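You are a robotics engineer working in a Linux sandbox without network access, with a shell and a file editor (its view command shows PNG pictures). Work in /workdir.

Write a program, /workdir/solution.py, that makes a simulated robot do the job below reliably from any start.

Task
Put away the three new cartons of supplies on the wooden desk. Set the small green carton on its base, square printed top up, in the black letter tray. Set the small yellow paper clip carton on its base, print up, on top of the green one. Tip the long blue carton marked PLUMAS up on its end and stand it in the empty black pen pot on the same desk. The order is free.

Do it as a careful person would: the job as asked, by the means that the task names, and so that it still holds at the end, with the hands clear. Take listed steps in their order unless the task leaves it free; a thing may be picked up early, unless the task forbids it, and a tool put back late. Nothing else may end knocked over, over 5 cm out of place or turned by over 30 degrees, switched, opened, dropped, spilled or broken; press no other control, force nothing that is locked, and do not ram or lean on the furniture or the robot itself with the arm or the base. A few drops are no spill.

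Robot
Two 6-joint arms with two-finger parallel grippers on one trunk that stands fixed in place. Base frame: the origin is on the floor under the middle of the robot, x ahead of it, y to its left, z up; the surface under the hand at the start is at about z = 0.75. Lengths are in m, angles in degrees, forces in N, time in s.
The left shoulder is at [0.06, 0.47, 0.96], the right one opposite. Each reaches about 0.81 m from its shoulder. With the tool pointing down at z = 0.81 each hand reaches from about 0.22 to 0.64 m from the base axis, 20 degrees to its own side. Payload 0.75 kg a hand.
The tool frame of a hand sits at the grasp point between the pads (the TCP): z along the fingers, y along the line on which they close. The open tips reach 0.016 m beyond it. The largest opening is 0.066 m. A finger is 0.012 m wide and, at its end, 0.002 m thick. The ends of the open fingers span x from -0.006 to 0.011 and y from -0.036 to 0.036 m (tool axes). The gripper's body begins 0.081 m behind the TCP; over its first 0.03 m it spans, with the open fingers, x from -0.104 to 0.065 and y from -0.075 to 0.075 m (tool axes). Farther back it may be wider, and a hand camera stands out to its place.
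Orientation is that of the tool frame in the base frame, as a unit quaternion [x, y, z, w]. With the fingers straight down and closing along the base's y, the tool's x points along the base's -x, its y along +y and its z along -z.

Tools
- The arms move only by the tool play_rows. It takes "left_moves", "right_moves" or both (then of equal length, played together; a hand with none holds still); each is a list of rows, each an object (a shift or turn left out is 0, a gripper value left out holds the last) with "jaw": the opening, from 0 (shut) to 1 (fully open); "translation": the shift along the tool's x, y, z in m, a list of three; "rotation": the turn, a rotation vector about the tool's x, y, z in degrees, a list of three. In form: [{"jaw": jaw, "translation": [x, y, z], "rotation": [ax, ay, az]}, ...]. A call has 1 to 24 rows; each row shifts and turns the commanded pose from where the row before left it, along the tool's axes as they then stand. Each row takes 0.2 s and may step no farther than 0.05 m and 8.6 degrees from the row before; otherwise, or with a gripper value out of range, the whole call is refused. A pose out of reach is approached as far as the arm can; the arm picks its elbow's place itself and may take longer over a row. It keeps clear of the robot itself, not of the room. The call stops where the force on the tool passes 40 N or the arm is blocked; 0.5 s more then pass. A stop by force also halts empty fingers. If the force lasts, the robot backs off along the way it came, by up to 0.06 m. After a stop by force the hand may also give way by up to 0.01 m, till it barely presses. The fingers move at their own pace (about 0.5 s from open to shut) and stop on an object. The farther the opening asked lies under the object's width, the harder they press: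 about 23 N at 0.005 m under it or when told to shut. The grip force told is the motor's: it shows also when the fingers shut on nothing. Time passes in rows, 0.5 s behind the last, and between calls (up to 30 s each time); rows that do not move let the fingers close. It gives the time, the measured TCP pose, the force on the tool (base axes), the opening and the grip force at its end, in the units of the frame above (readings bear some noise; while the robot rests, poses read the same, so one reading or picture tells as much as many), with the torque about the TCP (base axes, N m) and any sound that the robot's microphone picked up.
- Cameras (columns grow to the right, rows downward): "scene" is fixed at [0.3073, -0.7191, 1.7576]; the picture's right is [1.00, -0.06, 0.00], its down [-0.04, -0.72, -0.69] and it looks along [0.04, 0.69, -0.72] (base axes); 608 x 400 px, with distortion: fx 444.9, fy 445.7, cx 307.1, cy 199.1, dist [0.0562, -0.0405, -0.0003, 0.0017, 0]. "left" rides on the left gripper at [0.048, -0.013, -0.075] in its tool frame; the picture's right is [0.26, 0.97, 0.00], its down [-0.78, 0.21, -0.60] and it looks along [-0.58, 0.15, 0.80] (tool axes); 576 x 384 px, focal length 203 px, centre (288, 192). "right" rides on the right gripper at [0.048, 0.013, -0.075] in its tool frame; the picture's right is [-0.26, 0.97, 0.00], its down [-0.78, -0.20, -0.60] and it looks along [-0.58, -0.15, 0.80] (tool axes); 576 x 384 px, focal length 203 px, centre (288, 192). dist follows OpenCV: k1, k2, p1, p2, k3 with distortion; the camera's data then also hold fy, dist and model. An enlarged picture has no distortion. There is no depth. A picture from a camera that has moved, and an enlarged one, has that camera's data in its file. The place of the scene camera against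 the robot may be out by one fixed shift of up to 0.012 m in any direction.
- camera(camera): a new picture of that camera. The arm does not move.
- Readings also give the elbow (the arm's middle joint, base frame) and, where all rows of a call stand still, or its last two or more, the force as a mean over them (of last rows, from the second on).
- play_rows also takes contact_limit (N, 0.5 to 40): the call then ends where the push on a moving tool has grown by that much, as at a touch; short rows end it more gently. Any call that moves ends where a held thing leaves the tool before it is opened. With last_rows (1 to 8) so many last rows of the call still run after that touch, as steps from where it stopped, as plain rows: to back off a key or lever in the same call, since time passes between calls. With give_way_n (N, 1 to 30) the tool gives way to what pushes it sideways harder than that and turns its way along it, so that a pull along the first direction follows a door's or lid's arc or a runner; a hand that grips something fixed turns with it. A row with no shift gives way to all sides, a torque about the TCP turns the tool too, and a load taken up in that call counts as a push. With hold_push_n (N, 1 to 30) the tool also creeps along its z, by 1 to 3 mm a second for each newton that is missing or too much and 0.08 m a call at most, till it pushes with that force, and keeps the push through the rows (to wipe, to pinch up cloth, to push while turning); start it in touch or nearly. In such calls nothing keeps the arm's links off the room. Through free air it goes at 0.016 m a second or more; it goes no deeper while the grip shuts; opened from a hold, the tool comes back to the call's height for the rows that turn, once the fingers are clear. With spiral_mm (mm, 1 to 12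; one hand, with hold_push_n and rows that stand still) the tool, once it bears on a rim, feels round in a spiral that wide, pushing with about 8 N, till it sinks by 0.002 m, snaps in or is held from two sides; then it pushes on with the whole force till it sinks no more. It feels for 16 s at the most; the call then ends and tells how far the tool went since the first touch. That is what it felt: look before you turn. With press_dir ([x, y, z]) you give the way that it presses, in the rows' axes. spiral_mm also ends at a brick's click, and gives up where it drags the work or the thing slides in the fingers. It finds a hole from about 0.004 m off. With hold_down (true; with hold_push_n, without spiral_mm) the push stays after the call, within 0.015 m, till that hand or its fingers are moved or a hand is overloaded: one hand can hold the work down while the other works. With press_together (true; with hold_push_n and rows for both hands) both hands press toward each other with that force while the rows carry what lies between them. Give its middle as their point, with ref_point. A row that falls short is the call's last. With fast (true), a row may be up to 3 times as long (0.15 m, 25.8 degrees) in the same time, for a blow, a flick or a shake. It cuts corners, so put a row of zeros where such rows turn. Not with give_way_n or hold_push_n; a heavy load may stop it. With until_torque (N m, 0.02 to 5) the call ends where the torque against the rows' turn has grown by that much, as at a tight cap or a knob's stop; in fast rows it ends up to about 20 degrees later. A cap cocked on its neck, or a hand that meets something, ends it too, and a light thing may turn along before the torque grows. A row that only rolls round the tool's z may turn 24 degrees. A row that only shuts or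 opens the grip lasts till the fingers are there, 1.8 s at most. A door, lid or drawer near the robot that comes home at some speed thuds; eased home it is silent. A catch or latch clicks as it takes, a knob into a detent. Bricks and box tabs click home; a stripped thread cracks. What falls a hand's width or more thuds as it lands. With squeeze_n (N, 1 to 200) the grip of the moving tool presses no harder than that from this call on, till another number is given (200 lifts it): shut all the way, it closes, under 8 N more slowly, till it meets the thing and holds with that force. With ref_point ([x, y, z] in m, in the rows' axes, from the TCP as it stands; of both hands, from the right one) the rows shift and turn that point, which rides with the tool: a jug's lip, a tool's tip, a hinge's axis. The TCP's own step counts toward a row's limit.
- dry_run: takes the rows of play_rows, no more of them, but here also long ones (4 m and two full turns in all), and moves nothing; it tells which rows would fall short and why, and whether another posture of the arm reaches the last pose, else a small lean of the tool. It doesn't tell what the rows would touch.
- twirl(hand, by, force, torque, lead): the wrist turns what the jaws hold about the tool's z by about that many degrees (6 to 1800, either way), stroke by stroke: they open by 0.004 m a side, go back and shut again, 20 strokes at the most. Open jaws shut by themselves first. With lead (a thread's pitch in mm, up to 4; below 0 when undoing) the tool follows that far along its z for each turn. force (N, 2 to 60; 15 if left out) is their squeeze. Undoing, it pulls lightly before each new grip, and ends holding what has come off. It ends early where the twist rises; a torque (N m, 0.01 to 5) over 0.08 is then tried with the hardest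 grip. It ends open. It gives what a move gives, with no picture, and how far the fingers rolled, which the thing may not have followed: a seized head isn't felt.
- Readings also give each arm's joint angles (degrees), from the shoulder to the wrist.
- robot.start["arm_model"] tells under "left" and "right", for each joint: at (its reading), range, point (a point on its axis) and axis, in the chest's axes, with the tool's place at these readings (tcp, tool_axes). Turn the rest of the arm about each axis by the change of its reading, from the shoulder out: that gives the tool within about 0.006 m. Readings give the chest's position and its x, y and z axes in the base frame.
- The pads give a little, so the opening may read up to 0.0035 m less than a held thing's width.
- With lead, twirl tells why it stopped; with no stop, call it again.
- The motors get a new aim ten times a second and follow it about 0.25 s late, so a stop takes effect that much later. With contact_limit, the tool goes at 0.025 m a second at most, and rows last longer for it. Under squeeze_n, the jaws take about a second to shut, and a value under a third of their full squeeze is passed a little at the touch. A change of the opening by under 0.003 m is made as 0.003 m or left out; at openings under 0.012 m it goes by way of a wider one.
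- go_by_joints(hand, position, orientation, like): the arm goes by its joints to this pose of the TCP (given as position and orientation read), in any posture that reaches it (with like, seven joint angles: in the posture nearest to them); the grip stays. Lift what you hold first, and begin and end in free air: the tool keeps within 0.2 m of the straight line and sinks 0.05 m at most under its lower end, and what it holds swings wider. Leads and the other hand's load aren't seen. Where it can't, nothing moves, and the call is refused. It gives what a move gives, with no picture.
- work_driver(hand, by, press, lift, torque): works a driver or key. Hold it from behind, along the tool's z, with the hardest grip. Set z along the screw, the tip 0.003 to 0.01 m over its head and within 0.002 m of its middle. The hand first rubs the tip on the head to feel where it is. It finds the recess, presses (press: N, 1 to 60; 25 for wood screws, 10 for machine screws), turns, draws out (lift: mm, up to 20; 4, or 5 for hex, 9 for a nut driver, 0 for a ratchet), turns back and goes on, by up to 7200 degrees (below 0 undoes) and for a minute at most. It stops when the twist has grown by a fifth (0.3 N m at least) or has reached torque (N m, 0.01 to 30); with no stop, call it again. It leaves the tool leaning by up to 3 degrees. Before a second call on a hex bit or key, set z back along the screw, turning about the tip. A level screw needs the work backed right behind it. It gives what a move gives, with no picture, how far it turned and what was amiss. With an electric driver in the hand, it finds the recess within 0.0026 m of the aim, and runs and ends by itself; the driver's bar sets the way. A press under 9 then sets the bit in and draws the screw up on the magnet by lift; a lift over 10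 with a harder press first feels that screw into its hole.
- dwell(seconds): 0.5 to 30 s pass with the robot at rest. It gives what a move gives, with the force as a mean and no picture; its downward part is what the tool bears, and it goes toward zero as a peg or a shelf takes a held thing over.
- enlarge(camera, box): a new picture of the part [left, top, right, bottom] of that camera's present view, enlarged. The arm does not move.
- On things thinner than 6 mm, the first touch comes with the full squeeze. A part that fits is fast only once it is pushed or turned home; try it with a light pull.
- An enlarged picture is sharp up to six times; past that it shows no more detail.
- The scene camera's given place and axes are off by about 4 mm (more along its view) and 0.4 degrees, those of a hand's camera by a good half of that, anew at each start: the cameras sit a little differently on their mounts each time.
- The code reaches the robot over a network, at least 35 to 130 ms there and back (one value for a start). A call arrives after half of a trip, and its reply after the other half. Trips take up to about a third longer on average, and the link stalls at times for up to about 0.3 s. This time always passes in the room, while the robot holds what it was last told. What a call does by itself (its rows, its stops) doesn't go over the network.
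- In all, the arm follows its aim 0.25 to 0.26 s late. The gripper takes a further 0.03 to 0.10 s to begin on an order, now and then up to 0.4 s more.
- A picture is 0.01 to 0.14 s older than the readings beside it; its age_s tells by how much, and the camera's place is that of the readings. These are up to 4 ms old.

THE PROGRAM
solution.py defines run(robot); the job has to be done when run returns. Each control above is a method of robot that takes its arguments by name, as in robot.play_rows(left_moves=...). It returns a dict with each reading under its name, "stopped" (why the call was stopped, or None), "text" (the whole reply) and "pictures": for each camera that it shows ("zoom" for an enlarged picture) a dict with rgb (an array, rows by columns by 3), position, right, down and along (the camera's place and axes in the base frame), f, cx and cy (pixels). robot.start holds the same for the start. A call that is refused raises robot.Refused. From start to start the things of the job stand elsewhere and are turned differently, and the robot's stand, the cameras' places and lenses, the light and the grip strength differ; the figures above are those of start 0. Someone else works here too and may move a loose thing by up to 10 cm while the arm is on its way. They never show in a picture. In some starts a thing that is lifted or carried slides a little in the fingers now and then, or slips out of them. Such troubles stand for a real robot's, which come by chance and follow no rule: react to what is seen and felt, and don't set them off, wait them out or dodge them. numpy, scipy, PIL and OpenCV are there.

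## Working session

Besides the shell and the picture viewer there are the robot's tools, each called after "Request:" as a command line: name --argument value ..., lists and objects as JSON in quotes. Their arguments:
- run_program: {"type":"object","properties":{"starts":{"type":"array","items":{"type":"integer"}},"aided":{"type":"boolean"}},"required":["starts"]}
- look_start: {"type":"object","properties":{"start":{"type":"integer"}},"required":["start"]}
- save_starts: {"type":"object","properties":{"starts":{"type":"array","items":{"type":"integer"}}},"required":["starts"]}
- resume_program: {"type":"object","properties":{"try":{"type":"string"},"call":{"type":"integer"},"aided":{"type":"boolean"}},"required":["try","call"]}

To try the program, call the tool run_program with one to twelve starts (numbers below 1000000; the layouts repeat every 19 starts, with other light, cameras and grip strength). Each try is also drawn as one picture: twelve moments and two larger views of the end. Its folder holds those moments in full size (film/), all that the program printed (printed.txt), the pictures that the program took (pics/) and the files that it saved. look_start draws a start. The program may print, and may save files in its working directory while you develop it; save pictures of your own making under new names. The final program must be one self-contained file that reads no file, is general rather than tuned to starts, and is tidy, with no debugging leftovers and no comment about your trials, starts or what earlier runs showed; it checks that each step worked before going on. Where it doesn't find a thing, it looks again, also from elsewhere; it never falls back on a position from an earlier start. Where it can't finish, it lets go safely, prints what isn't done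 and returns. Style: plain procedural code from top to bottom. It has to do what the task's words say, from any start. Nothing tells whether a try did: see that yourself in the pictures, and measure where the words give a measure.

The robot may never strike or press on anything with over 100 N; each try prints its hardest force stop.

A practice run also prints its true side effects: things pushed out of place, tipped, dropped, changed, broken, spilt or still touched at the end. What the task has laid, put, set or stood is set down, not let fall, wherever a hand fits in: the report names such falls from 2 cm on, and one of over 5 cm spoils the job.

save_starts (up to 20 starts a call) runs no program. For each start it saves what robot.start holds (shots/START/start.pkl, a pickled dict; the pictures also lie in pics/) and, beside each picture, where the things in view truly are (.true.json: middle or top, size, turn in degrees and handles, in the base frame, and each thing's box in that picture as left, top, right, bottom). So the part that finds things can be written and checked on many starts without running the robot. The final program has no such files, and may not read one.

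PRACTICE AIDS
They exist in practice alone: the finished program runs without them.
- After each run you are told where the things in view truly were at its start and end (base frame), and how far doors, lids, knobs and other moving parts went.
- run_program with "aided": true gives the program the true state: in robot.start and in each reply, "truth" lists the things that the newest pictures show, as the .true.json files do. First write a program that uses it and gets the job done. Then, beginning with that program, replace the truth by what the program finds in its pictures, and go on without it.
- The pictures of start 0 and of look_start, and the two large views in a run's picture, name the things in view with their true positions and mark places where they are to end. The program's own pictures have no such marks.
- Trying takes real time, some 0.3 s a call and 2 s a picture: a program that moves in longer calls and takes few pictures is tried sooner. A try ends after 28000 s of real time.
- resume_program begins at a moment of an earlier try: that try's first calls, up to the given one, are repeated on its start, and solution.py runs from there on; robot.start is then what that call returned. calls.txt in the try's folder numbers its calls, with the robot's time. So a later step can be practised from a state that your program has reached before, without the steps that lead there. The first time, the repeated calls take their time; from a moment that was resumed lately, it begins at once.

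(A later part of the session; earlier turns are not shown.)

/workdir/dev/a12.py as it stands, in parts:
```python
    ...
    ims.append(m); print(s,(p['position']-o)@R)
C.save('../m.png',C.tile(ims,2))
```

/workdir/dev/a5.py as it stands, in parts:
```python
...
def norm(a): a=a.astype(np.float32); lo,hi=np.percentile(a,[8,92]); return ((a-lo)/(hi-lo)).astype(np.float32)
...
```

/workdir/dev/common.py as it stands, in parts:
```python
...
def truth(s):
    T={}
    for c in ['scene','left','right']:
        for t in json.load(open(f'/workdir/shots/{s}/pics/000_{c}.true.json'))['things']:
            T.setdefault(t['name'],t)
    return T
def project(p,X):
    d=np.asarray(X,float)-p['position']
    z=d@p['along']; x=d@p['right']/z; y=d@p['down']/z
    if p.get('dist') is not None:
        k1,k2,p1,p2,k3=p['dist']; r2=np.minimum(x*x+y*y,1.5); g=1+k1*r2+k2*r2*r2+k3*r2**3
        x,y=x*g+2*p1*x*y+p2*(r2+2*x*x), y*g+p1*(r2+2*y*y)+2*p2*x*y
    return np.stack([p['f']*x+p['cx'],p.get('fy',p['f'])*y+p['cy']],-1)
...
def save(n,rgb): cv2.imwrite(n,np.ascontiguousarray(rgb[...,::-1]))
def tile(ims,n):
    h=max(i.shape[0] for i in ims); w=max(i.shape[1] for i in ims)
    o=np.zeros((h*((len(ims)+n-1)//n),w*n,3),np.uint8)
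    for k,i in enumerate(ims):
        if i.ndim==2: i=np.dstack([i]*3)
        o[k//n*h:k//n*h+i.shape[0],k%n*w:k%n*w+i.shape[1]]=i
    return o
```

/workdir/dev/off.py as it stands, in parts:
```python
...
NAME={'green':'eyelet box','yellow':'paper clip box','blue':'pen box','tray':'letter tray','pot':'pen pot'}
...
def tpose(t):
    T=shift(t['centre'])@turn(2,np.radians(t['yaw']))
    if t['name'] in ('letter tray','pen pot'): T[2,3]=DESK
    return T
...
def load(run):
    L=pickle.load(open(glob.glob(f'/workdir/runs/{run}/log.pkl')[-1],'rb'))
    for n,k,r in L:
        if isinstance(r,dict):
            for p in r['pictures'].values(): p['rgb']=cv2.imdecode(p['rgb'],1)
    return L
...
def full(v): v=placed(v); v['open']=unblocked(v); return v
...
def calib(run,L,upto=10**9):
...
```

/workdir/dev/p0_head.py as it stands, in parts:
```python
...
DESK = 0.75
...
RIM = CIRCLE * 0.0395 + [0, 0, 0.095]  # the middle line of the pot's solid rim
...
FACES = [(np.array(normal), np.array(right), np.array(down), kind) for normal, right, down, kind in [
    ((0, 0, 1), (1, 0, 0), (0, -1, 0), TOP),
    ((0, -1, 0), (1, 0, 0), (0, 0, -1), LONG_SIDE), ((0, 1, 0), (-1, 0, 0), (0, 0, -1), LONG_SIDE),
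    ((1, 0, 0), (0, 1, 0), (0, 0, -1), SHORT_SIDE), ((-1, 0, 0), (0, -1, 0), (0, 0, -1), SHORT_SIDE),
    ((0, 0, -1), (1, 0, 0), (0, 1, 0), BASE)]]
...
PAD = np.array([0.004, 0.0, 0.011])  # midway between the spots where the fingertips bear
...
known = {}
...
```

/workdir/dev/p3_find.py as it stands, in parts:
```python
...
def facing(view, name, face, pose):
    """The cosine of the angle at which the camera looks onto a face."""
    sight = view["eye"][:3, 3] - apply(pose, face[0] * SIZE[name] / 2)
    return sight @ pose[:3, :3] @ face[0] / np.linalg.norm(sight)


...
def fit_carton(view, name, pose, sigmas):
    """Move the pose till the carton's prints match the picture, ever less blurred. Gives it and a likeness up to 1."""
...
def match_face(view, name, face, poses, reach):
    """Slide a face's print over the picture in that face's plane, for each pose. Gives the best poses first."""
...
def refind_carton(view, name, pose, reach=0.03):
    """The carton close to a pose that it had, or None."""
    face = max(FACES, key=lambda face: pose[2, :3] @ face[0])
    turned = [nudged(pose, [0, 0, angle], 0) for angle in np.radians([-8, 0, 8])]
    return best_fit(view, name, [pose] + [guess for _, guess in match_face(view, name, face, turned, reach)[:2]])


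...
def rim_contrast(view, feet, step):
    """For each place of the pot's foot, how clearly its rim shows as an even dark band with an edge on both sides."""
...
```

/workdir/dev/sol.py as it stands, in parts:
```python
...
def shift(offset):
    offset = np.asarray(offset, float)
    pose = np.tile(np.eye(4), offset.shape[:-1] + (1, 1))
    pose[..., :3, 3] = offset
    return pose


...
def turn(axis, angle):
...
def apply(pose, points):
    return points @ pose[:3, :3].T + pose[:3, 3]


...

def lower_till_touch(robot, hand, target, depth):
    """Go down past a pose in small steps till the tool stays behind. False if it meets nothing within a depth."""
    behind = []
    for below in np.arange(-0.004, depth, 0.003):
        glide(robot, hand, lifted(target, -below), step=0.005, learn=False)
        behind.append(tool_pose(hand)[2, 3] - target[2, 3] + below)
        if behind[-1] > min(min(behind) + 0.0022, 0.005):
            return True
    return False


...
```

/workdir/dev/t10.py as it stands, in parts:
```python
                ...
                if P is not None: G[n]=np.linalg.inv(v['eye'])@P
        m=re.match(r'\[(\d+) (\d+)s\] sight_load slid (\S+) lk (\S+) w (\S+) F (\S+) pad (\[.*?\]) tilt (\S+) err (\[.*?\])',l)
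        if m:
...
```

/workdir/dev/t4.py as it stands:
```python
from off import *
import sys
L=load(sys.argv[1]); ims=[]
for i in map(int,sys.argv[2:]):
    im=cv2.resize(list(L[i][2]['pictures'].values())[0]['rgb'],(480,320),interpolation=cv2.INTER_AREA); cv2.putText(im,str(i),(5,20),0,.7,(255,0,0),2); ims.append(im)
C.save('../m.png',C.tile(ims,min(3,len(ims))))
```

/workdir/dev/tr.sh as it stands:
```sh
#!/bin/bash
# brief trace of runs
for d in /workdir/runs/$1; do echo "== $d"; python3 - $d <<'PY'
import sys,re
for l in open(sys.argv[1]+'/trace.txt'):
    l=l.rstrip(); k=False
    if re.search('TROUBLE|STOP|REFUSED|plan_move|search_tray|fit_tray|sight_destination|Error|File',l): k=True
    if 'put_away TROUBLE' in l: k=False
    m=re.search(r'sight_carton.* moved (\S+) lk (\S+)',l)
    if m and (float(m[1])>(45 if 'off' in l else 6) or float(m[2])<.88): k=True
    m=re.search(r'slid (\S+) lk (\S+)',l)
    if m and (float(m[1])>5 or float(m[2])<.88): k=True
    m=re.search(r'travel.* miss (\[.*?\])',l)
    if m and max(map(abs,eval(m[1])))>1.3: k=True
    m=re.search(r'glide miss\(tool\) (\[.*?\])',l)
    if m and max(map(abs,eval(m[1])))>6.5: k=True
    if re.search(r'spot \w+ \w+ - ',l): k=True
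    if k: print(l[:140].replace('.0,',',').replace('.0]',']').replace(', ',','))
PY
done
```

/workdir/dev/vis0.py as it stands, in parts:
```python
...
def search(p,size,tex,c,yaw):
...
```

View /workdir/m.png

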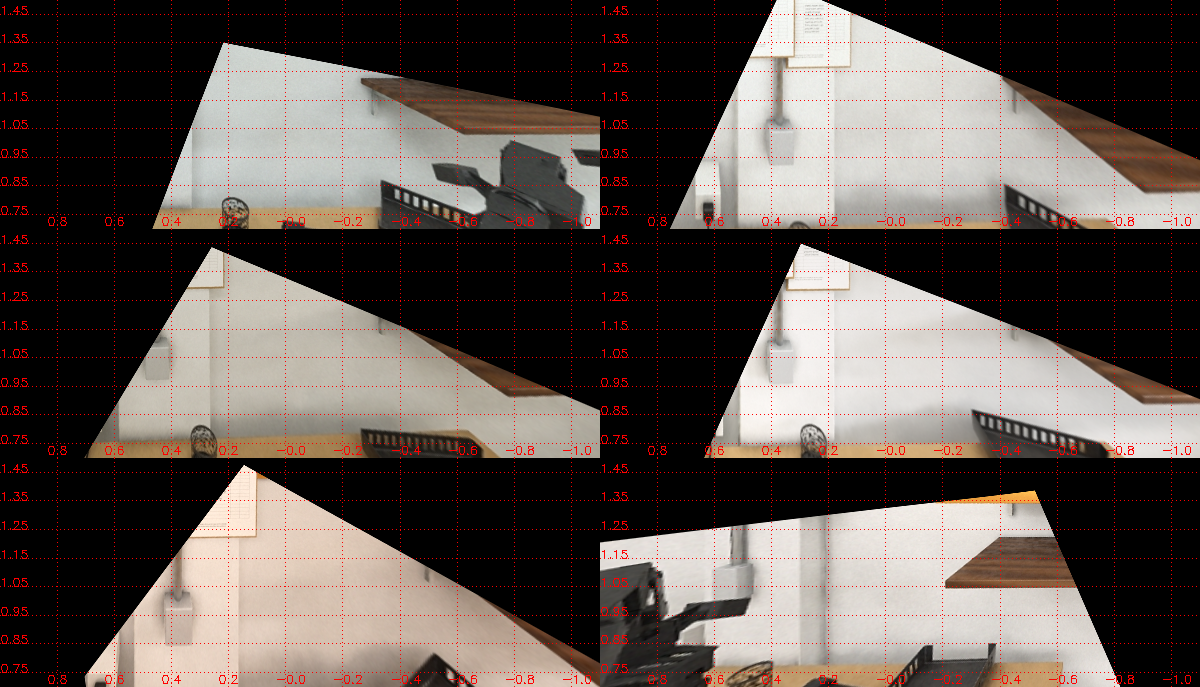

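```bash
cd /workdir/dev && cat > a13.py <<'E'
from off import *
L=load('010_start27')
for i in list(range(146,160))+list(range(450,460)):
    n,k,r=L[i]
    if 'left_moves' in k: print(i,len(k['left_moves']),r['left_joint angles'],r['left_position'])
E
python3 a13.py; for s in 19 20 22 24 25 26 28 29 30; do ./tr.sh 010_start$s; done | grep -v plan_move | cut -c1-130
```

```text
149 11 [74.4, -30.3, 0.0, 103.9, 0.8, 99.4, 1.0] [0.1144, 0.2647, 1.1356]
155 17 [-1.2, -22.6, 0.0, 99.0, 1.0, 105.3, 0.3] [0.2855, 0.4716, 1.1309]
156 17 [-76.3, -15.0, 0.0, 94.0, 1.0, 110.7, 0.4] [0.1201, 0.7032, 1.1259]
450 11 [74.3, -30.5, 0.0, 104.4, 0.5, 99.0, 1.0] [0.116, 0.2655, 1.1337]
456 17 [-1.6, -22.9, 0.0, 99.1, 1.1, 105.4, 0.6] [0.2841, 0.4727, 1.1313]
457 17 [-76.6, -15.0, 0.0, 94.1, 0.9, 110.8, 0.7] [0.1187, 0.7029, 1.1255]
== /workdir/runs/010_start19
[17 25s] search_tray [0.643,-0.286,0.75] err [-6,-14,-32] yaw -0.5
[43 66s] fit_tray 0.72 moved 4 err [13,1,-32] yaw -0.5
[68 108s] sight_destination moved 5.3 err [8,1,-2] yaw 0.6
[77 120s] sight_carton right yellow moved 6.4 lk 0.98 tilt 4.6 z 0.8086 err [5,3,2] yaw -0.2
[100 163s] sight_destination moved 17.9 err [-2,11,-49] yaw -12.0
[115 183s] sight_carton left blue moved 6.1 lk 0.99 tilt 1.0 z 0.8300 err [2,6,-1] yaw 39.7
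[119 195s] sight_carton right yellow moved 6.5 lk 0.95 tilt 0.5 z 0.8094 err [7,4,2] yaw -0.4
== /workdir/runs/010_start20
[17 24s] search_tray [0.696,-0.339,0.75] err [-2,-9,-32] yaw -2.0 (1.1s)
[41 61s] sight_load slid 8.4 lk 0.98 w 58.9 F 9.7 pad [0.3,-0.3,-1.2] tilt 1.4 err [0,-6,1] yaw 0.1
[44 63s] fit_tray 0.73 moved 3 err [3,-5,-32] yaw -0.5
[68 102s] sight_destination moved 4.0 err [1,-6,-1] yaw -0.8
[70 104s] sight_load slid 8.7 lk 0.97 w 47.4 F 9.6 pad [2.3,-0.1,2.8] tilt 1.8 err [-0,-6,1] yaw -0.9
[101 154s] sight_load TROUBLE the blue carton cannot be made out in the fingers
[105 166s] sight_load slid 255.5 lk 0.92 w 55.2 F 10.2 pad [-41.5,-0.8,9.3] tilt 32.2 err [-1,-17,-6] yaw -172.1
[108 172s] sight_load slid 34.8 lk 0.93 w 55.2 F 9.7 pad [-43,1.8,1.2] tilt 12.5 err [6,-3,4] yaw 175.0
[111 178s] sight_load slid 16.0 lk 0.93 w 57.0 F 13.6 pad [-46.5,1.2,3.3] tilt 5.6 err [6,-1,-0] yaw 175.8
[124 204s] sight_carton left blue moved 206.2 lk 0.99 tilt 0.4 z 0.7619 err [3,-2,-0] yaw -0.6 off [0,-0.1,-0.1,1.1,-0.1,0.3]
[139 223s] sight_destination moved 3.6 err [1,-8,-49] yaw 179.0
[141 227s] sight_load slid 6.8 lk 0.97 w 54.2 F 9.9 pad [47,0.5,-1.1] tilt 1.1 err [-2,-7,0] yaw -144.0
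[151 239s] glide miss(tool) [7.4,0.8,2.4] dz -7.7 ang 0.7 F [21,-5,-8]
[152 239s] sight_carton left blue moved 7.4 lk 0.99 tilt 1.0 z 0.8319 err [-2,-7,1] yaw 63.0
== /workdir/runs/010_start22
[17 24s] search_tray [0.604,-0.335,0.75] err [34,18,-32] yaw 0.5 (1.0s)
[18 24s] spot scene green -  lk 0.29
[18 24s] spot left green -  lk 0.29
[18 24s] spot right green -  lk 0.29
[48 78s] fit_tray 0.51 moved 8 err [-1,15,-32] yaw -1.0
[66 116s] spot right yellow -  lk 0.24
[68 116s] spot scene yellow -  lk 0.35
[68 116s] sight_carton TROUBLE the yellow carton is not where it was
[79 138s] spot scene yellow -  lk 0.31
[79 138s] spot left yellow -  lk 0.31
[79 138s] spot right yellow -  lk 0.31
[102 183s] sight_destination moved 5.7 err [8,6,1] yaw 0.3
[140 260s] sight_destination moved 36.0 err [-7,6,-49] yaw -166.0
[143 266s] sight_load slid 13.7 lk 0.97 w 54.0 F 9.7 pad [-43.5,0.3,-0.8] tilt 5.8 err [-3,4,3] yaw -4.5
[155 282s] sight_carton left blue moved 11.0 lk 0.98 tilt 2.2 z 0.8323 err [-4,3,1] yaw -138.2
== /workdir/runs/010_start24
[17 23s] search_tray [0.679,-0.286,0.75] err [9,-12,-32] yaw -2.5
[43 64s] fit_tray 0.71 moved 9 err [9,-5,-32] yaw -2.5
[67 105s] sight_destination moved 3.1 err [7,-4,1] yaw -0.8
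[100 162s] sight_destination moved 5.1 err [2,3,-49] yaw 176.0
== /workdir/runs/010_start25
[17 24s] search_tray [0.675,-0.321,0.75] err [-10,-34,-32] yaw -0.5
[43 64s] fit_tray 0.68 moved 4 err [9,7,-32] yaw 1.0
[71 110s] sight_destination moved 4.8 err [5,7,1] yaw 0.7
[95 152s] spot left blue -  lk 0.29
[97 152s] sight_carton left blue moved inf lk 0.98 tilt 0.0 z 0.7620 err [12,23,0] yaw 0.4 (1.1s)
[113 175s] sight_destination moved 28.8 err [-1,9,-49] yaw -134.0
== /workdir/runs/010_start26
[18 27s] search_tray [0.664,-0.321,0.75] err [8,-14,-32] yaw 178.0
[45 70s] fit_tray 0.74 moved 1 err [11,-3,-32] yaw 179.5
[48 74s] glide miss(tool) [7.1,-1.7,-2.6] dz 6.0 ang 1.2 F [-2,-1,4]
[51 78s] sight_carton right green moved 12.3 lk 0.98 tilt 1.4 z 0.7736 err [3,-1,-0] yaw 0.0
[69 111s] sight_destination moved 3.7 err [4,-3,-1] yaw -0.1
[102 167s] sight_destination moved 10.7 err [-6,-7,-49] yaw -9.0
== /workdir/runs/010_start28
[17 24s] search_tray [0.621,-0.271,0.75] err [3,9,-32] yaw -0.5
[19 24s] spot scene green -  lk 0.14 (1.3s)
[19 24s] spot left green -  lk 0.14
[19 24s] spot right green -  lk 0.14
[50 80s] fit_tray 0.79 moved 4 err [11,1,-32] yaw -0.5
[79 137s] sight_destination moved 4.0 err [2,-8,-0] yaw -1.5
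[87 148s] sight_carton right yellow moved 9.3 lk 0.98 tilt 2.6 z 0.8105 err [2,-6,4] yaw -0.9
[113 206s] sight_destination moved 11.4 err [2,-6,-49] yaw 16.0
== /workdir/runs/010_start29
[17 25s] search_tray [0.635,-0.497,0.75] err [-12,-31,-32] yaw -0.0 (1.3s)
[40 56s] STOP play_rows stopped in row 8 (right hand): the held thing left the tool; the commanded pose is now the measured one
[40 59s] glide TROUBLE the right arm was stopped: stopped in row 8 (right hand): the held thing left the tool; the commanded pose 
[63 94s] sight_load slid 24.0 lk 0.98 w 58.8 F 10.9 pad [-1.8,0.2,16.1] tilt 2.0 err [7,1,1] yaw -0.5
[66 102s] sight_load slid 21.2 lk 0.98 w 58.8 F 10.8 pad [-2,0.5,26.2] tilt 8.4 err [7,-0,3] yaw -0.1
[69 104s] fit_tray 0.91 moved 0 err [18,-1,-32] yaw -1.5
[92 138s] STOP play_rows stopped in row 10 (right hand): the held thing left the tool; the commanded pose is now the measured one
[92 141s] glide TROUBLE the right arm was stopped: stopped in row 10 (right hand): the held thing left the tool; the commanded pos
[119 187s] sight_carton right green moved 6.2 lk 0.98 tilt 0.9 z 0.7718 err [10,0,-2] yaw 0.9
[119 187s] sight_destination moved 6.2 err [10,0,-2] yaw 0.9
[156 263s] sight_destination moved 12.5 err [2,-9,-49] yaw -105.0
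[161 277s] sight_load slid 16.6 lk 0.97 w 54.0 F 11.7 pad [50.2,0.6,-0.1] tilt 5.2 err [-1,-10,1] yaw -6.2
[163 280s] travel left [21,44,66,40,-16,-38] miss [-0.1,-0,-0.4,0.9,-0,-1.8] at [0.75,0.24,1.01]
[175 293s] sight_carton left blue moved 7.0 lk 0.99 tilt 5.1 z 0.8311 err [-2,-10,0] yaw 71.0
== /workdir/runs/010_start30
[17 24s] search_tray [0.667,-0.357,0.75] err [-11,-16,-32] yaw 0.0 (1.2s)
[38 54s] STOP play_rows stopped in row 8 (right hand): the held thing left the tool; the commanded pose is now the measured one
[38 57s] glide TROUBLE the right arm was stopped: stopped in row 8 (right hand): the held thing left the tool; the commanded pose 
[40 61s] glide miss(tool) [1.6,0.5,-6.7] dz 6.9 ang 1.2 F [1,1,-9]
[65 95s] fit_tray 0.77 moved 7 err [0,-1,-32] yaw 1.5
[90 137s] sight_destination moved 4.8 err [-0,-3,0] yaw 0.2
[122 187s] sight_destination moved 3.5 err [-5,-3,-49] yaw 19.0
```

```bash
cd /workdir/dev && cat > audit.py <<'E'
import sys,glob,pickle,numpy as np
N={'eyelet box':'G','paper clip box':'Y','pen box':'B'}
for d in sorted(glob.glob(f'/workdir/runs/{sys.argv[1]}/log.pkl')):
    L=pickle.load(open(d,'rb')); last={}; o=[]; held=None
    for i,(n,k,r) in enumerate(L):
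        if isinstance(r,str): continue
        mv=[(h[:-6],v) for h,v in k.items() if h.endswith('_moves')]; jaw=mv[0][1][0].get('jaw') if mv else None
        T={t['name']:t for t in r.get('truth') or []}
        if jaw==0: held=min((m for m in N if m in last),key=lambda m:np.linalg.norm(np.subtract(last[m]['centre'],r[mv[0][0]+'_position'])))
        for m,t in T.items():
            if m in last and 'key' not in m and 'centre' in t:
                dd=np.round(np.subtract(t['centre'],last[m]['centre'])*1000).astype(int); dt=t.get('tilt',0)-last[m].get('tilt',0)
                if m==held and jaw is not None and (abs(dd).max()>1 or abs(dt)>3): o.append(f"{i}:{'grip' if jaw==0 else 'rel'} {N[m]} {dd.tolist()} t{dt}")
                elif m!=held and (abs(dd).max()>1 or abs(dt)>2): o.append(f"{i}:{N.get(m,m)} {dd.tolist()} t{dt}")
            last[m]=t
        if jaw==1: held=None
        if r.get('stopped'): o.append(f"{i}:STOP {last[held]['centre'] if held else ''} t{last[held].get('tilt') if held else ''}")
    print(d.split('/')[3],' | '.join(o).replace(', ',','))
E
python3 audit.py '010*'; sed -n '/^\[96 /,/^\[112 /p' ../runs/010_start20/trace.txt | cut -c1-150; python3 t4.py 010_start20 99 101 105 108 111 124
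```

```text
010_start19 
010_start20 118:rel B [-1,-7,-32] t-23 | 150:rel B [2,-2,0] t-2
010_start22 42:grip G [-2,-1,0] t0 | 64:Y [5,57,0] t0 | 65:Y [0,4,0] t0 | 144:clipboard [-17,202,60] t0
010_start24 
010_start25 50:G [-1,-2,0] t0 | 52:G [-2,-1,0] t0 | 52:letter tray [-2,-2,0] t0 | 65:grip Y [2,-1,0] t0 | 93:B [9,64,0] t0
010_start26 49:rel G [0,0,-9] t-2
010_start27 30:G [-2,1,0] t0 | 32:grip G [3,-2,0] t0 | 102:STOP [0.401,0.792,0.953] t94 | 104:STOP [0.405,0.77,1.003] t85 | 106:STOP [0.415,0.739,1.039] t79 | 110:rel B [114,-2,-362] t15 | 111:B [-45,-361,-649] t-4 | 156:computer mouse [-1,2,0] t0 | 242:computer mouse [-1,5,1] t1 | 285:computer mouse [0,2,0] t-1 | 328:computer mouse [-1,2,0] t0 | 371:computer mouse [0,2,0] t0 | 414:computer mouse [0,2,0] t0 | 457:computer mouse [3,40,-1] t-15
010_start28 85:rel Y [0,0,-7] t-2
010_start29 40:STOP [0.243,-0.296,0.77] t0 | 90:grip Y [-2,0,0] t0 | 92:STOP [0.349,-0.43,0.763] t0 | 149:grip B [3,0,0] t0 | 173:rel B [3,0,0] t-2
010_start30 38:STOP [0.376,-0.242,0.77] t0 | 58:grip G [-2,-2,0] t0 | 117:grip B [2,0,0] t0
[96 149s] glide miss(tool) [-0.2, -0.0, -0.1] dz 0.2 ang 0.2 F [-22.0, 10.0, 5.0] 
[97 149s] sight_carton left blue moved 0.4 lk 0.96 tilt 0.6 z 0.7634 err [-0.0, -4.0, 1.0] yaw -0.4 
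[99 151s] sight_load slid 2.2 lk 0.95 w 56.4 F 9.4 pad [41.3, 0.1, 2.8] tilt 0.4 err [-0.0, -4.0, 2.0] yaw -0.9 
[100 154s] glide miss(tool) [0.5, -1.7, -0.9] dz 0.4 ang 0.3 F [2.0, -2.0, -9.0] 
[101 154s] sight_load TROUBLE the blue carton cannot be made out in the fingers
[101 154s] put_away TROUBLE the blue carton cannot be made out in the fingers
[102 156s] glide miss(tool) [1.4, -0.1, 0.4] dz -0.8 ang 0.4 F [-0.0, -0.0, -10.0] 
[104 166s] travel left [20.0, 29.0, 80.0, -12.0, 86.0, 112.0] miss [-0.1, 0.1, -0.0, 0.5, -0.3, -0.6] at [0.48, 0.36, 0.9] 
[105 166s] sight_load slid 255.5 lk 0.92 w 55.2 F 10.2 pad [-41.5, -0.8, 9.3] tilt 32.2 err [-1.0, -17.0, -6.0] yaw -172.1 
[107 172s] travel left [39.0, 58.0, 57.0, -63.0, 113.0, 125.0] miss [-0.1, -0.0, 0.3, 0.5, -0.1, 0.2] at [0.51, 0.31, 0.9] 
[108 172s] sight_load slid 34.8 lk 0.93 w 55.2 F 9.7 pad [-43.0, 1.8, 1.2] tilt 12.5 err [6.0, -3.0, 4.0] yaw 175.0 
[110 178s] travel left [27.0, 42.0, 81.0, -56.0, 95.0, 132.0] miss [-0.7, 0.7, -0.8, 0.9, 0.4, 0.7] at [0.51, 0.43, 0.89] 
[111 178s] sight_load slid 16.0 lk 0.93 w 57.0 F 13.6 pad [-46.5, 1.2, 3.3] tilt 5.6 err [6.0, -1.0, -0.0] yaw 175.8 
[112 180s] glide miss(tool) [-1.1, 1.0, -6.0] dz 3.5 ang 1.0 F [-1.0, 1.0, -9.0] 
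```

View /workdir/m.png

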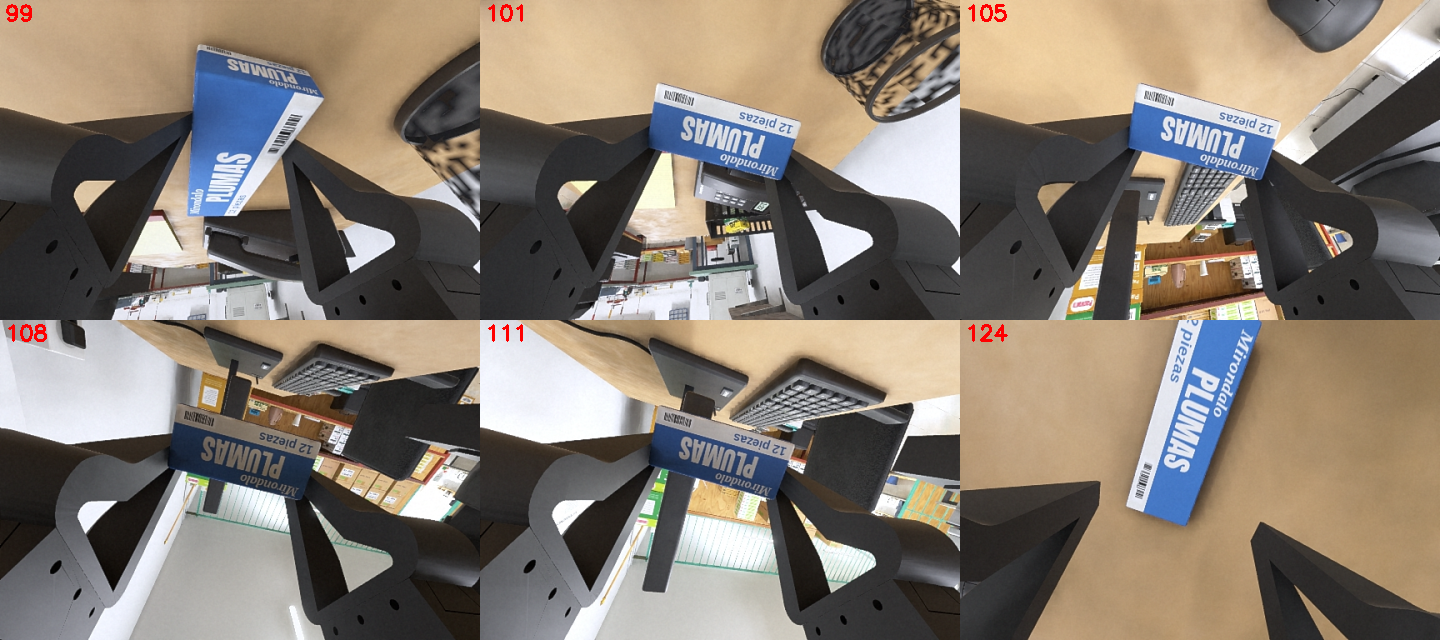

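```bash
cd /workdir/dev && cat > t12.py <<'E'
from off import *
import sys
for d in sorted(glob.glob(f'../runs/{sys.argv[1]}/trace.txt')):
    run=d.split('/')[2]; L=pickle.load(open(d.replace('trace.txt','log.pkl'),'rb')); T=open(d).read().split('\n')
    for j,l in enumerate(T):
        if 'lower_till_touch' in l:
            k=j-1; seq=[]
            while 'glide' in T[k]: seq.insert(0,T[k]); k-=1
            m=re.search(r'err (\[.*?\])',T[k]); o=f"{run[9:]} zerr {eval(m[1])[2] if m else 0:.0f} "
            for s in seq:
                m=re.match(r'\[(\d+) .* dz (\S+) .* F (\[.*\])',s); n,kk,r=L[int(m[1])]; h=list(kk)[0][:-6]
                t=min((t for t in r['truth'] if 'box' in t['name']),key=lambda t:np.linalg.norm(np.subtract(t['centre'],r[h+'_position'])))
                z={'eyelet box':.774,'paper clip box':.807,'pen box':.831}[t['name']]
                o+=f"| h{(t['centre'][2]-z)*1000:.0f} lag{m[2]} F{eval(m[3])[2]:.0f} "
            print(t['name'][:3],o)
E
python3 t12.py '010*'; sed -n '/^\[43 /,/^\[51 /p' ../runs/010_start26/trace.txt | cut -c1-130
```

```text
eye 19 zerr 3 | h4 lag1.3 F4 | h0 lag1.3 F6 | h0 lag4.1 F6 
pap 19 zerr 3 | h1 lag0.3 F6 | h0 lag2.6 F8 
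pen 19 zerr -1 | h22 lag-0.1 F7 | h5 lag-0.3 F9 | h2 lag-0.8 F6 | h1 lag1.2 F7 | h1 lag4.0 F8 
eye 20 zerr 0 | h1 lag-3.2 F6 | h1 lag-0.5 F-7 
pap 20 zerr 1 | h1 lag-1.3 F4 | h0 lag0.8 F6 | h0 lag3.2 F8 
pen 20 zerr 0 | h-39 lag-0.3 F7 | h-39 lag-4.0 F-13 | h-37 lag1.7 F-10 
pen 20 zerr 0 | h18 lag-1.4 F6 | h4 lag0.7 F5 | h3 lag2.5 F4 | h1 lag3.3 F5 
eye 22 zerr 3 | h1 lag-1.1 F5 | h0 lag1.7 F7 
pap 22 zerr 3 | h1 lag-0.9 F5 | h1 lag1.8 F6 
pen 22 zerr 3 | h11 lag-0.6 F4 | h1 lag5.1 F9 
eye 24 zerr 3 | h1 lag-0.9 F3 | h1 lag2.0 F4 
pap 24 zerr 4 | h1 lag0.2 F5 | h1 lag2.1 F6 | h0 lag5.0 F3 
pen 24 zerr 3 | h19 lag1.9 F4 | h1 lag-0.7 F7 | h1 lag2.1 F8 
eye 25 zerr 3 | h2 lag2.2 F5 | h1 lag4.1 F7 | h1 lag6.5 F8 
pap 25 zerr 2 | h6 lag2.6 F3 | h0 lag0.1 F3 | h0 lag2.5 F5 
pen 25 zerr 1 | h19 lag-0.2 F6 | h3 lag-0.1 F7 | h1 lag0.6 F7 | h1 lag3.4 F8 
eye 26 zerr 1 | h9 lag6.0 F4 
pap 26 zerr 1 | h2 lag-0.2 F4 | h1 lag2.1 F5 
pen 26 zerr 4 | h16 lag0.1 F5 | h1 lag0.9 F7 | h1 lag3.4 F6 
eye 27 zerr 3 | h1 lag-0.2 F6 | h1 lag3.4 F3 
pap 27 zerr 4 | h1 lag-1.2 F5 | h0 lag2.0 F-3 
pen 27 zerr 0 | h210 lag-1.7 F-9 | h207 lag-1.3 F5 | h207 lag1.6 F-0 
eye 28 zerr 2 | h1 lag-0.9 F5 | h0 lag0.0 F6 | h0 lag3.3 F5 
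pap 28 zerr 3 | h7 lag5.6 F5 
pen 28 zerr 3 | h16 lag-0.4 F6 | h1 lag-0.3 F8 | h1 lag2.7 F8 
eye 29 zerr 3 | h1 lag-0.6 F4 | h1 lag2.3 F4 
pap 29 zerr 1 | h1 lag-0.9 F5 | h1 lag2.0 F3 
pen 29 zerr 1 | h15 lag-4.1 F6 | h3 lag-0.8 F7 | h1 lag0.5 F5 | h1 lag3.2 F6 
eye 30 zerr 2 | h1 lag-1.2 F4 | h0 lag0.5 F7 | h0 lag3.4 F8 
pap 30 zerr 2 | h2 lag-0.5 F3 | h0 lag0.6 F7 | h0 lag2.4 F10 
pen 30 zerr 3 | h17 lag-1.2 F5 | h1 lag-1.0 F6 | h1 lag1.5 F6 
[43 70s] travel right [15.0, 45.0, 58.0, -11.0, 46.0, -158.0] miss [-0.1, 0.0, 0.4, -0.0, -0.3, -0.3] at [0.69, -0.33, 0.89] 
[44 70s] sight_load slid 1.2 lk 0.95 w 58.8 F 9.6 pad [0.5, 1.1, -8.4] tilt 1.0 err [2.0, -2.0, 1.0] yaw -0.2 
[45 70s] fit_tray 0.74 moved 1 err [11.0, -3.0, -32.0] yaw 179.5 
[46 73s] glide miss(tool) [-6.1, 0.7, 3.0] dz -5.9 ang 0.9 F [-3.0, -2.0, 5.0] 
[47 73s] sight_load slid 0.9 lk 0.97 w 58.8 F 9.5 pad [0.7, 1.3, -8.5] tilt 0.9 err [2.0, -1.0, 1.0] yaw -0.5 
[48 74s] glide miss(tool) [7.1, -1.7, -2.6] dz 6.0 ang 1.2 F [-2.0, -1.0, 4.0] 
[48 74s] lower_till_touch True at 10.0 
[50 78s] glide miss(tool) [-2.2, -0.3, 1.8] dz -2.7 ang 0.3 F [20.0, 6.0, -5.0] 
[51 78s] sight_carton right green moved 12.3 lk 0.98 tilt 1.4 z 0.7736 err [3.0, -1.0, -0.0] yaw 0.0 
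```

```bash
cd /workdir/dev && cat > t13.py <<'E'
from off import *
import sys
ims=[]
for d in sorted(glob.glob(f'../runs/{sys.argv[1]}/trace.txt')):
    run=d.split('/')[2]; L=load(run); V={i:v for i,n,v in calib(run,L)}; o=run[9:]+' '
    for l in open(d):
        if 'sight_destination moved' in l and '-49' in l: o+='dest '+re.search(r'err (\[.*?\])',l)[1]
        m=re.match(r'\[(\d+) (\d+)s\] sight_load slid (\S+) lk (\S+) w (\S+) F (\S+) pad (\[.*?\]) tilt (\S+) err (\[.*?\])',l)
        if not m: continue
        v=full(V[int(m[1])]); t=v['truth']['pen box']; p=np.array(v['truth']['pen pot']['centre'])
        if np.linalg.norm(t['centre'][:2]-p[:2])>.03: continue
        e=np.array(eval(m[9]))/1000; foot=np.r_[p[:2],DESK]+e
        g=np.mgrid[-.012:.0121:.0005,-.012:.0121:.0005,0:1].reshape(3,-1).T; sc=rim_contrast(v,foot+g,.001); b=g[sc.argmax()]
        o+=f" | z{t['centre'][2]:.3f} e{(e[:2]*1000).round()} off{((t['centre'][:2]-p[:2])*1000).round()} fit{(b[:2]*1000).round()} {sc.max():.2f}"
        if .925<t['centre'][2]<.942:
            im=v['rgb'].copy()
            for u in project(v,foot+b+RIM): cv2.circle(im,np.round(u).astype(int).tolist(),1,(255,0,0),-1)
            ims.append(cv2.resize(im,(432,288),interpolation=cv2.INTER_AREA))
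    print(o.replace('. ',' ').replace('.]',']').replace('  ',' '))
C.save('../m.png',C.tile(ims[:9],3))
E
python3 t13.py '010*'
```

```text
19 dest [-2.0, 11.0, -49.0] | z0.952 e[0 6] off[-3 6] fit[-12 -12] 0.00 | z0.934 e[0 7] off[-1 6] fit[-12 -12] 0.00 | z0.915 e[1 7] off[-2 2] fit[-12 -12] 0.00
20 dest [1.0, -8.0, -49.0] | z0.942 e[-2 -7] off[ 2 -1] fit[-12 -12] 0.00 | z0.931 e[-2 -7] off[4 1] fit[-12 -12] 0.00 | z0.912 e[-2 -7] off[ 1 -2] fit[-12 -12] 0.00
22 dest [-7.0, 6.0, -49.0] | z0.941 e[-3 4] off[1 2] fit[-12 -12] 0.00 | z0.948 e[-3 4] off[-3 6] fit[-12 -12] 0.00 | z0.930 e[-4 4] off[-2 2] fit[-12 -12] 0.00 | z0.911 e[-3 4] off[-4 2] fit[-12 -12] 0.00
24 dest [2.0, 3.0, -49.0] | z0.945 e[0 4] off[ 0 -1] fit[0 1] 0.07 | z0.927 e[-0 4] off[2 1] fit[0 1] 0.06 | z0.910 e[0 5] off[ 1 -1] fit[ 1 -1] 0.07
25 dest [-1.0, 9.0, -49.0] | z0.950 e[-2 9] off[ 2 -1] fit[-1 -1] 0.07 | z0.930 e[-2 10] off[0 0] fit[-1 -1] 0.05 | z0.912 e[-1 9] off[0 1] fit[-1 -1] 0.08
26 dest [-6.0, -7.0, -49.0] | z0.939 e[-7 -6] off[ 0 -1] fit[-12 -12] 0.00 | z0.929 e[-7 -7] off[ 1 -2] fit[-12 -12] 0.00 | z0.910 e[-6 -6] off[1 0] fit[-12 -12] 0.00
27 
28 dest [2.0, -6.0, -49.0] | z0.945 e[ 3 -5] off[-2 0] fit[-12 -12] 0.00 | z0.926 e[ 4 -5] off[-4 -3] fit[-12 -12] 0.00 | z0.912 e[ 4 -5] off[-2 -1] fit[-12 -12] 0.00
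29 dest [2.0, -9.0, -49.0] | z0.943 e[ -1 -10] off[ 7 -5] fit[-12 -12] 0.00 | z0.955 e[ -1 -10] off[4 3] fit[-12 -12] 0.00 | z0.928 e[ -1 -11] off[1 3] fit[-12 -12] 0.00 | z0.910 e[ -1 -11] off[2 2] fit[-12 -12] 0.00
30 dest [-5.0, -3.0, -49.0] | z0.948 e[-5 -4] off[0 1] fit[-12 -12] 0.00 | z0.929 e[-5 -3] off[-1 1] fit[-12 -12] 0.00 | z0.909 e[-5 -3] off[-1 1] fit[ 4 -12] 0.01
```

View /workdir/m.png

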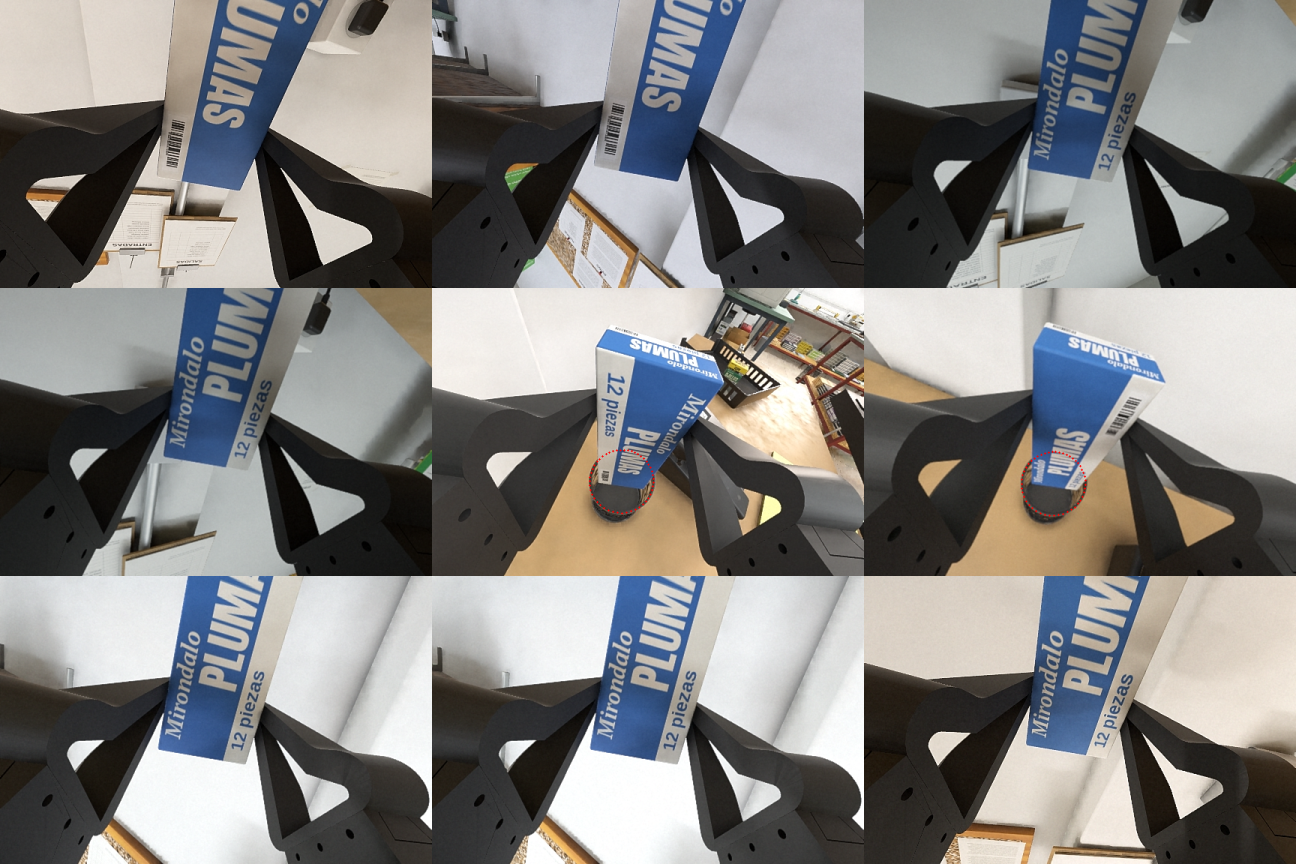

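```bash
cd /workdir/dev && cat > t14.py <<'E'
from off import *
run='010_start20'; L=load(run); V={i:v for i,n,v in calib(run,L)}
v=full(V[99]); P=refind_carton(v,'blue',tpose(v['truth']['pen box'])); tool=v['eye']@np.linalg.inv(known['mount']['left']); before=np.linalg.inv(tool)@P
for i in (101,105,108,111):
    v=full(V[i]); tool=v['eye']@np.linalg.inv(known['mount']['left']); t=v['truth']['pen box']; print(i,t['centre'],t['tilt'])
    for a in range(-56,57,8):
        g=tool@shift(PAD)@turn(1,np.radians(a))@shift(-PAD)@before
        f=max(FACES,key=lambda f:facing(v,'blue',f,g)); g=match_face(v,'blue',f,[g],.015)[0][1]
        Q,lk=fit_carton(v,'blue',g,(.0035,.002,.001)); Q2,lk2=fit_carton(v,'blue',Q,(.001,)*3)
        if lk2>.6: print('  ',a,round(lk,2),round(lk2,2),np.degrees(np.arccos([Q[2,2],Q2[2,2]])).round(1),((Q2[:3,3]-t['centre'])*1000).round(),(apply(np.linalg.inv(Q2)@tool,PAD)*1000).round(),np.degrees((np.linalg.inv(tool)@Q2)[1,:3]).round(1))
ims=[]
for run,ii in (('010_start22',(15,17,66,67,77,79)),('010_start28',(15,17,18))):
    L=load(run); V={i:v for i,n,v in calib(run,L)}
    for i in ii:
        v=full(V[i]); im=v['rgb'].copy(); im[v['open']==0,2]=200
        n='green' if i<30 else 'yellow'; t=v['truth'].get(NAME[n]) or C.truth(int(run[9:])%19)[NAME[n]]; cv2.circle(im,np.round(project(v,np.array(t['centre']))).astype(int).tolist(),25,(255,0,0),2); ims.append(cv2.resize(im,(432,288),interpolation=cv2.INTER_AREA))
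C.save('../m.png',C.tile(ims,3))
E
python3 t14.py
```

```text
101 [0.585, 0.195, 0.856] 52
   24 0.94 0.95 [47.  48.5] [-2. -9.  5.] [42. -0. -0.] [ -4.6 -57.1  -2.1]
   32 0.94 0.94 [48.1 48.2] [  1. -10.   5.] [43.  1. -1.] [ -7.4 -56.8  -2.3]
   40 0.94 0.94 [47.3 47.3] [  1. -12.   7.] [43.  1. -1.] [ -8.  -56.7  -2.6]
   48 0.84 0.95 [59.6 48.5] [-2. -9.  5.] [42. -0. -0.] [ -4.6 -57.1  -2.1]
   56 0.94 0.94 [47.2 47.3] [  1. -12.   7.] [43.  1. -1.] [ -8.  -56.7  -2.6]
105 [0.464, 0.385, 0.856] 52
   24 0.94 0.94 [48.3 48.7] [3. 2. 3.] [43. -0. -0.] [ -5.3 -57.   -2.1]
   32 0.94 0.95 [48.3 51. ] [ 5. -1.  1.] [42. -1.  1.] [ -3.2 -57.2  -1.9]
   40 0.72 0.94 [45.3 48.7] [3. 2. 3.] [43. -0. -0.] [ -5.2 -57.   -2.1]
   48 0.94 0.95 [49.1 51. ] [ 5. -1.  1.] [42. -1.  1.] [ -3.2 -57.2  -1.9]
   56 0.94 0.94 [48.7 48.7] [3. 2. 3.] [43. -0. -0.] [ -5.3 -57.   -2.1]
108 [0.511, 0.367, 0.898] 11
   24 0.93 0.94 [16.3  9.2] [ 6. -3. -0.] [43. -1.  3.] [ -2.4 -57.2  -1.7]
   40 0.93 0.94 [13.1  9.2] [ 6. -3. -0.] [43. -1.  3.] [ -2.4 -57.2  -1.7]
   56 0.93 0.93 [12.1 11.8] [ 3. -2.  4.] [43. -0.  2.] [ -4.9 -57.1  -1.8]
111 [0.5, 0.483, 0.877] 4
   24 0.93 0.94 [6.2 6. ] [ 6. -2. -0.] [46. -1.  4.] [ -6.9 -56.8  -2.4]
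   32 0.93 0.94 [6. 6.] [ 6. -2. -0.] [46. -1.  4.] [ -6.8 -56.8  -2.4]
   40 0.93 0.94 [5.1 6. ] [ 6. -2. -0.] [46. -1.  4.] [ -6.8 -56.8  -2.4]
   48 0.93 0.94 [5.2 6. ] [ 6. -2. -0.] [46. -1.  4.] [ -6.8 -56.8  -2.4]
```

View /workdir/m.png

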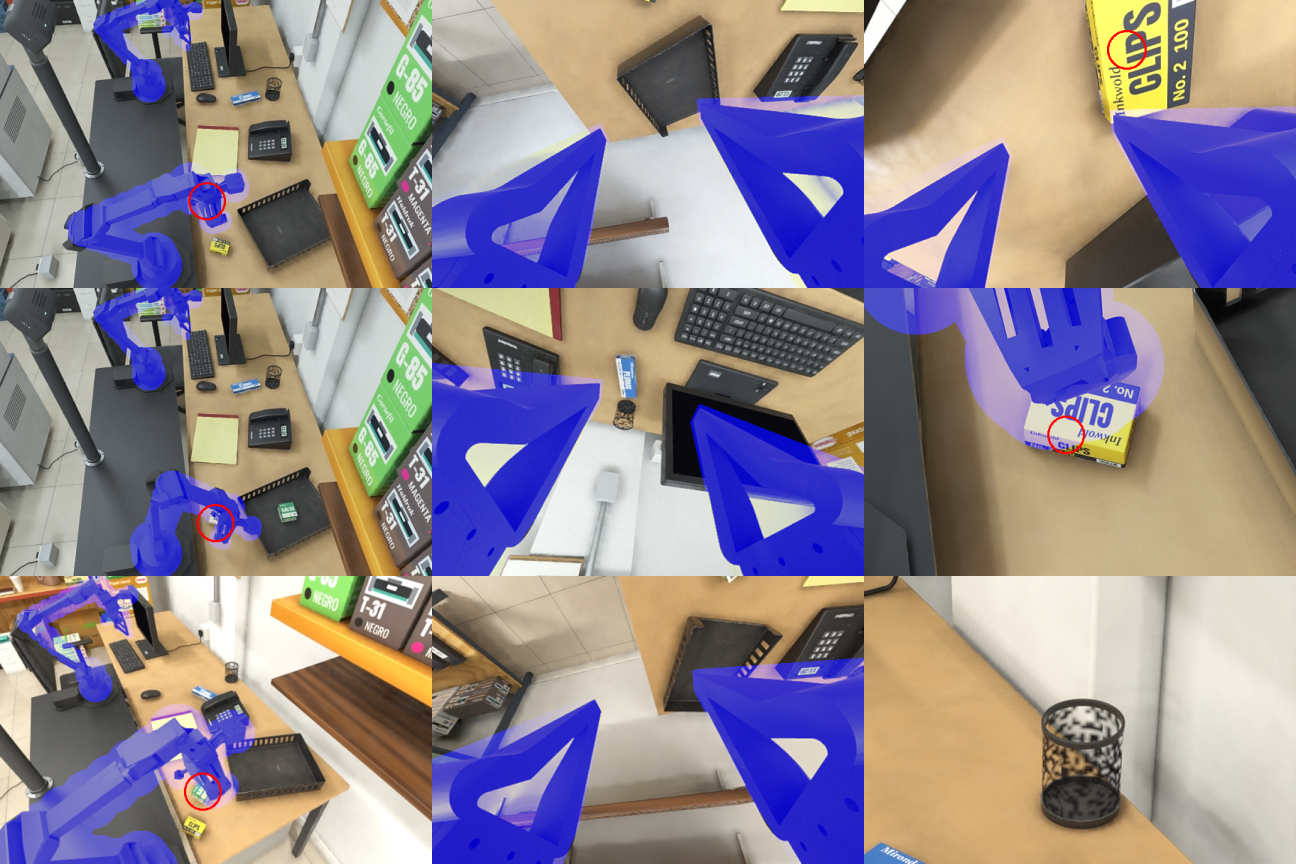

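```bash
cd /workdir/dev && python3 - <<'E'
import pickle,glob,re,collections
L=pickle.load(open('../runs/010_start27/log.pkl','rb'))
for i in (6,7): print(L[i][2]['text'][:200].replace('\n',' / '),L[i][2]['right_contact_force'],L[i][2]['right_elbow'],L[i][2]['stopped'])
print(L[6][2].keys())
c=collections.Counter()
for d in glob.glob('../runs/010*/log.pkl'):
    for i,(n,k,r) in enumerate(pickle.load(open(d,'rb'))):
        if n in('play_rows','go_by_joints') and not isinstance(r,str):
            c[re.sub(r'\d+','#',r['text'].split('\n')[0])[:150]]+=1
            for l in r['text'].split('\n'):
                if 'sound' in l or 'heard' in l: print(d[8:19],i,l[:100])
for k,v in c.items(): print(v,k)
E
```

```text
t: 19.5 / left_position: [0.2113, 0.3273, 1.1359] / left_orientation: [0.384, 0.918, -0.046, 0.087] / left_contact_force: [-1.3, -1.1, 3.7] / left_torque: [-0.24, -0.4, 0.09] / left_width: 0.0661 / left_grip_forc [2.7, 1.1, -8.2] [-0.1579, -0.5491, 1.1591] None
t: 20.4 / left_position: [0.2113, 0.3274, 1.1359] / left_orientation: [0.384, 0.918, -0.046, 0.087] / left_contact_force: [-1.7, -1.4, 4.2] / left_torque: [-0.21, -0.38, 0.05] / left_width: 0.0661 / left_grip_for [3.8, 1.0, -8.5] [-0.157, -0.551, 1.159] None
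dict_keys(['stopped', 'text', 't', 'left_position', 'left_orientation', 'left_contact_force', 'left_torque', 'left_width', 'left_grip_force', 'left_joint angles', 'left_elbow', 'right_position', 'right_orientation', 'right_contact_force', 'right_torque', 'right_width', 'right_grip_force', 'right_joint angles', 'right_elbow', 'right hand out of reach, approached as far as the arm can', "right joints allow a turn about the tool's z of", 'chest position', 'chest axes', 'truth', 'pictures'])
010_start27 110 heard: thud
010_start27 111 heard: thud
1036 t: #.#
```

```bash
cd /workdir/dev && python3 - <<'E'
import pickle,glob,re,collections
for d in sorted(glob.glob('../runs/010*/log.pkl')):
    for i,(n,k,r) in enumerate(pickle.load(open(d,'rb'))):
        if n in('play_rows','go_by_joints') and not isinstance(r,str):
            for key in r:
                if 'reach' in key: h=key.split()[0]; print(d[8:19],i,key[:20],str(r[key])[:230],r[h+'_joint angles'])
E
```

```text
010_start27 6 right hand out of re row 13 (row 13: the arm can't take that pose from this posture; short by 0.026 m and 4.0 degrees) [20.0, -60.5, 0.0, 113.1, -1.5, 73.5, 14.0]
010_start27 7 right hand out of re row 1 (row 1: the arm can't take that pose from this posture; short by 0.003 m and 0.0 degrees) [20.3, -60.5, 0.0, 113.1, -1.9, 73.6, 14.3]
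010_start27 111 left hand out of rea row 19 (row 19: the arm can't take that pose from this posture; short by 0.01 m and 3.0 degrees) [-78.5, -51.0, 0.0, 93.6, 38.3, 93.7, 40.1]
```

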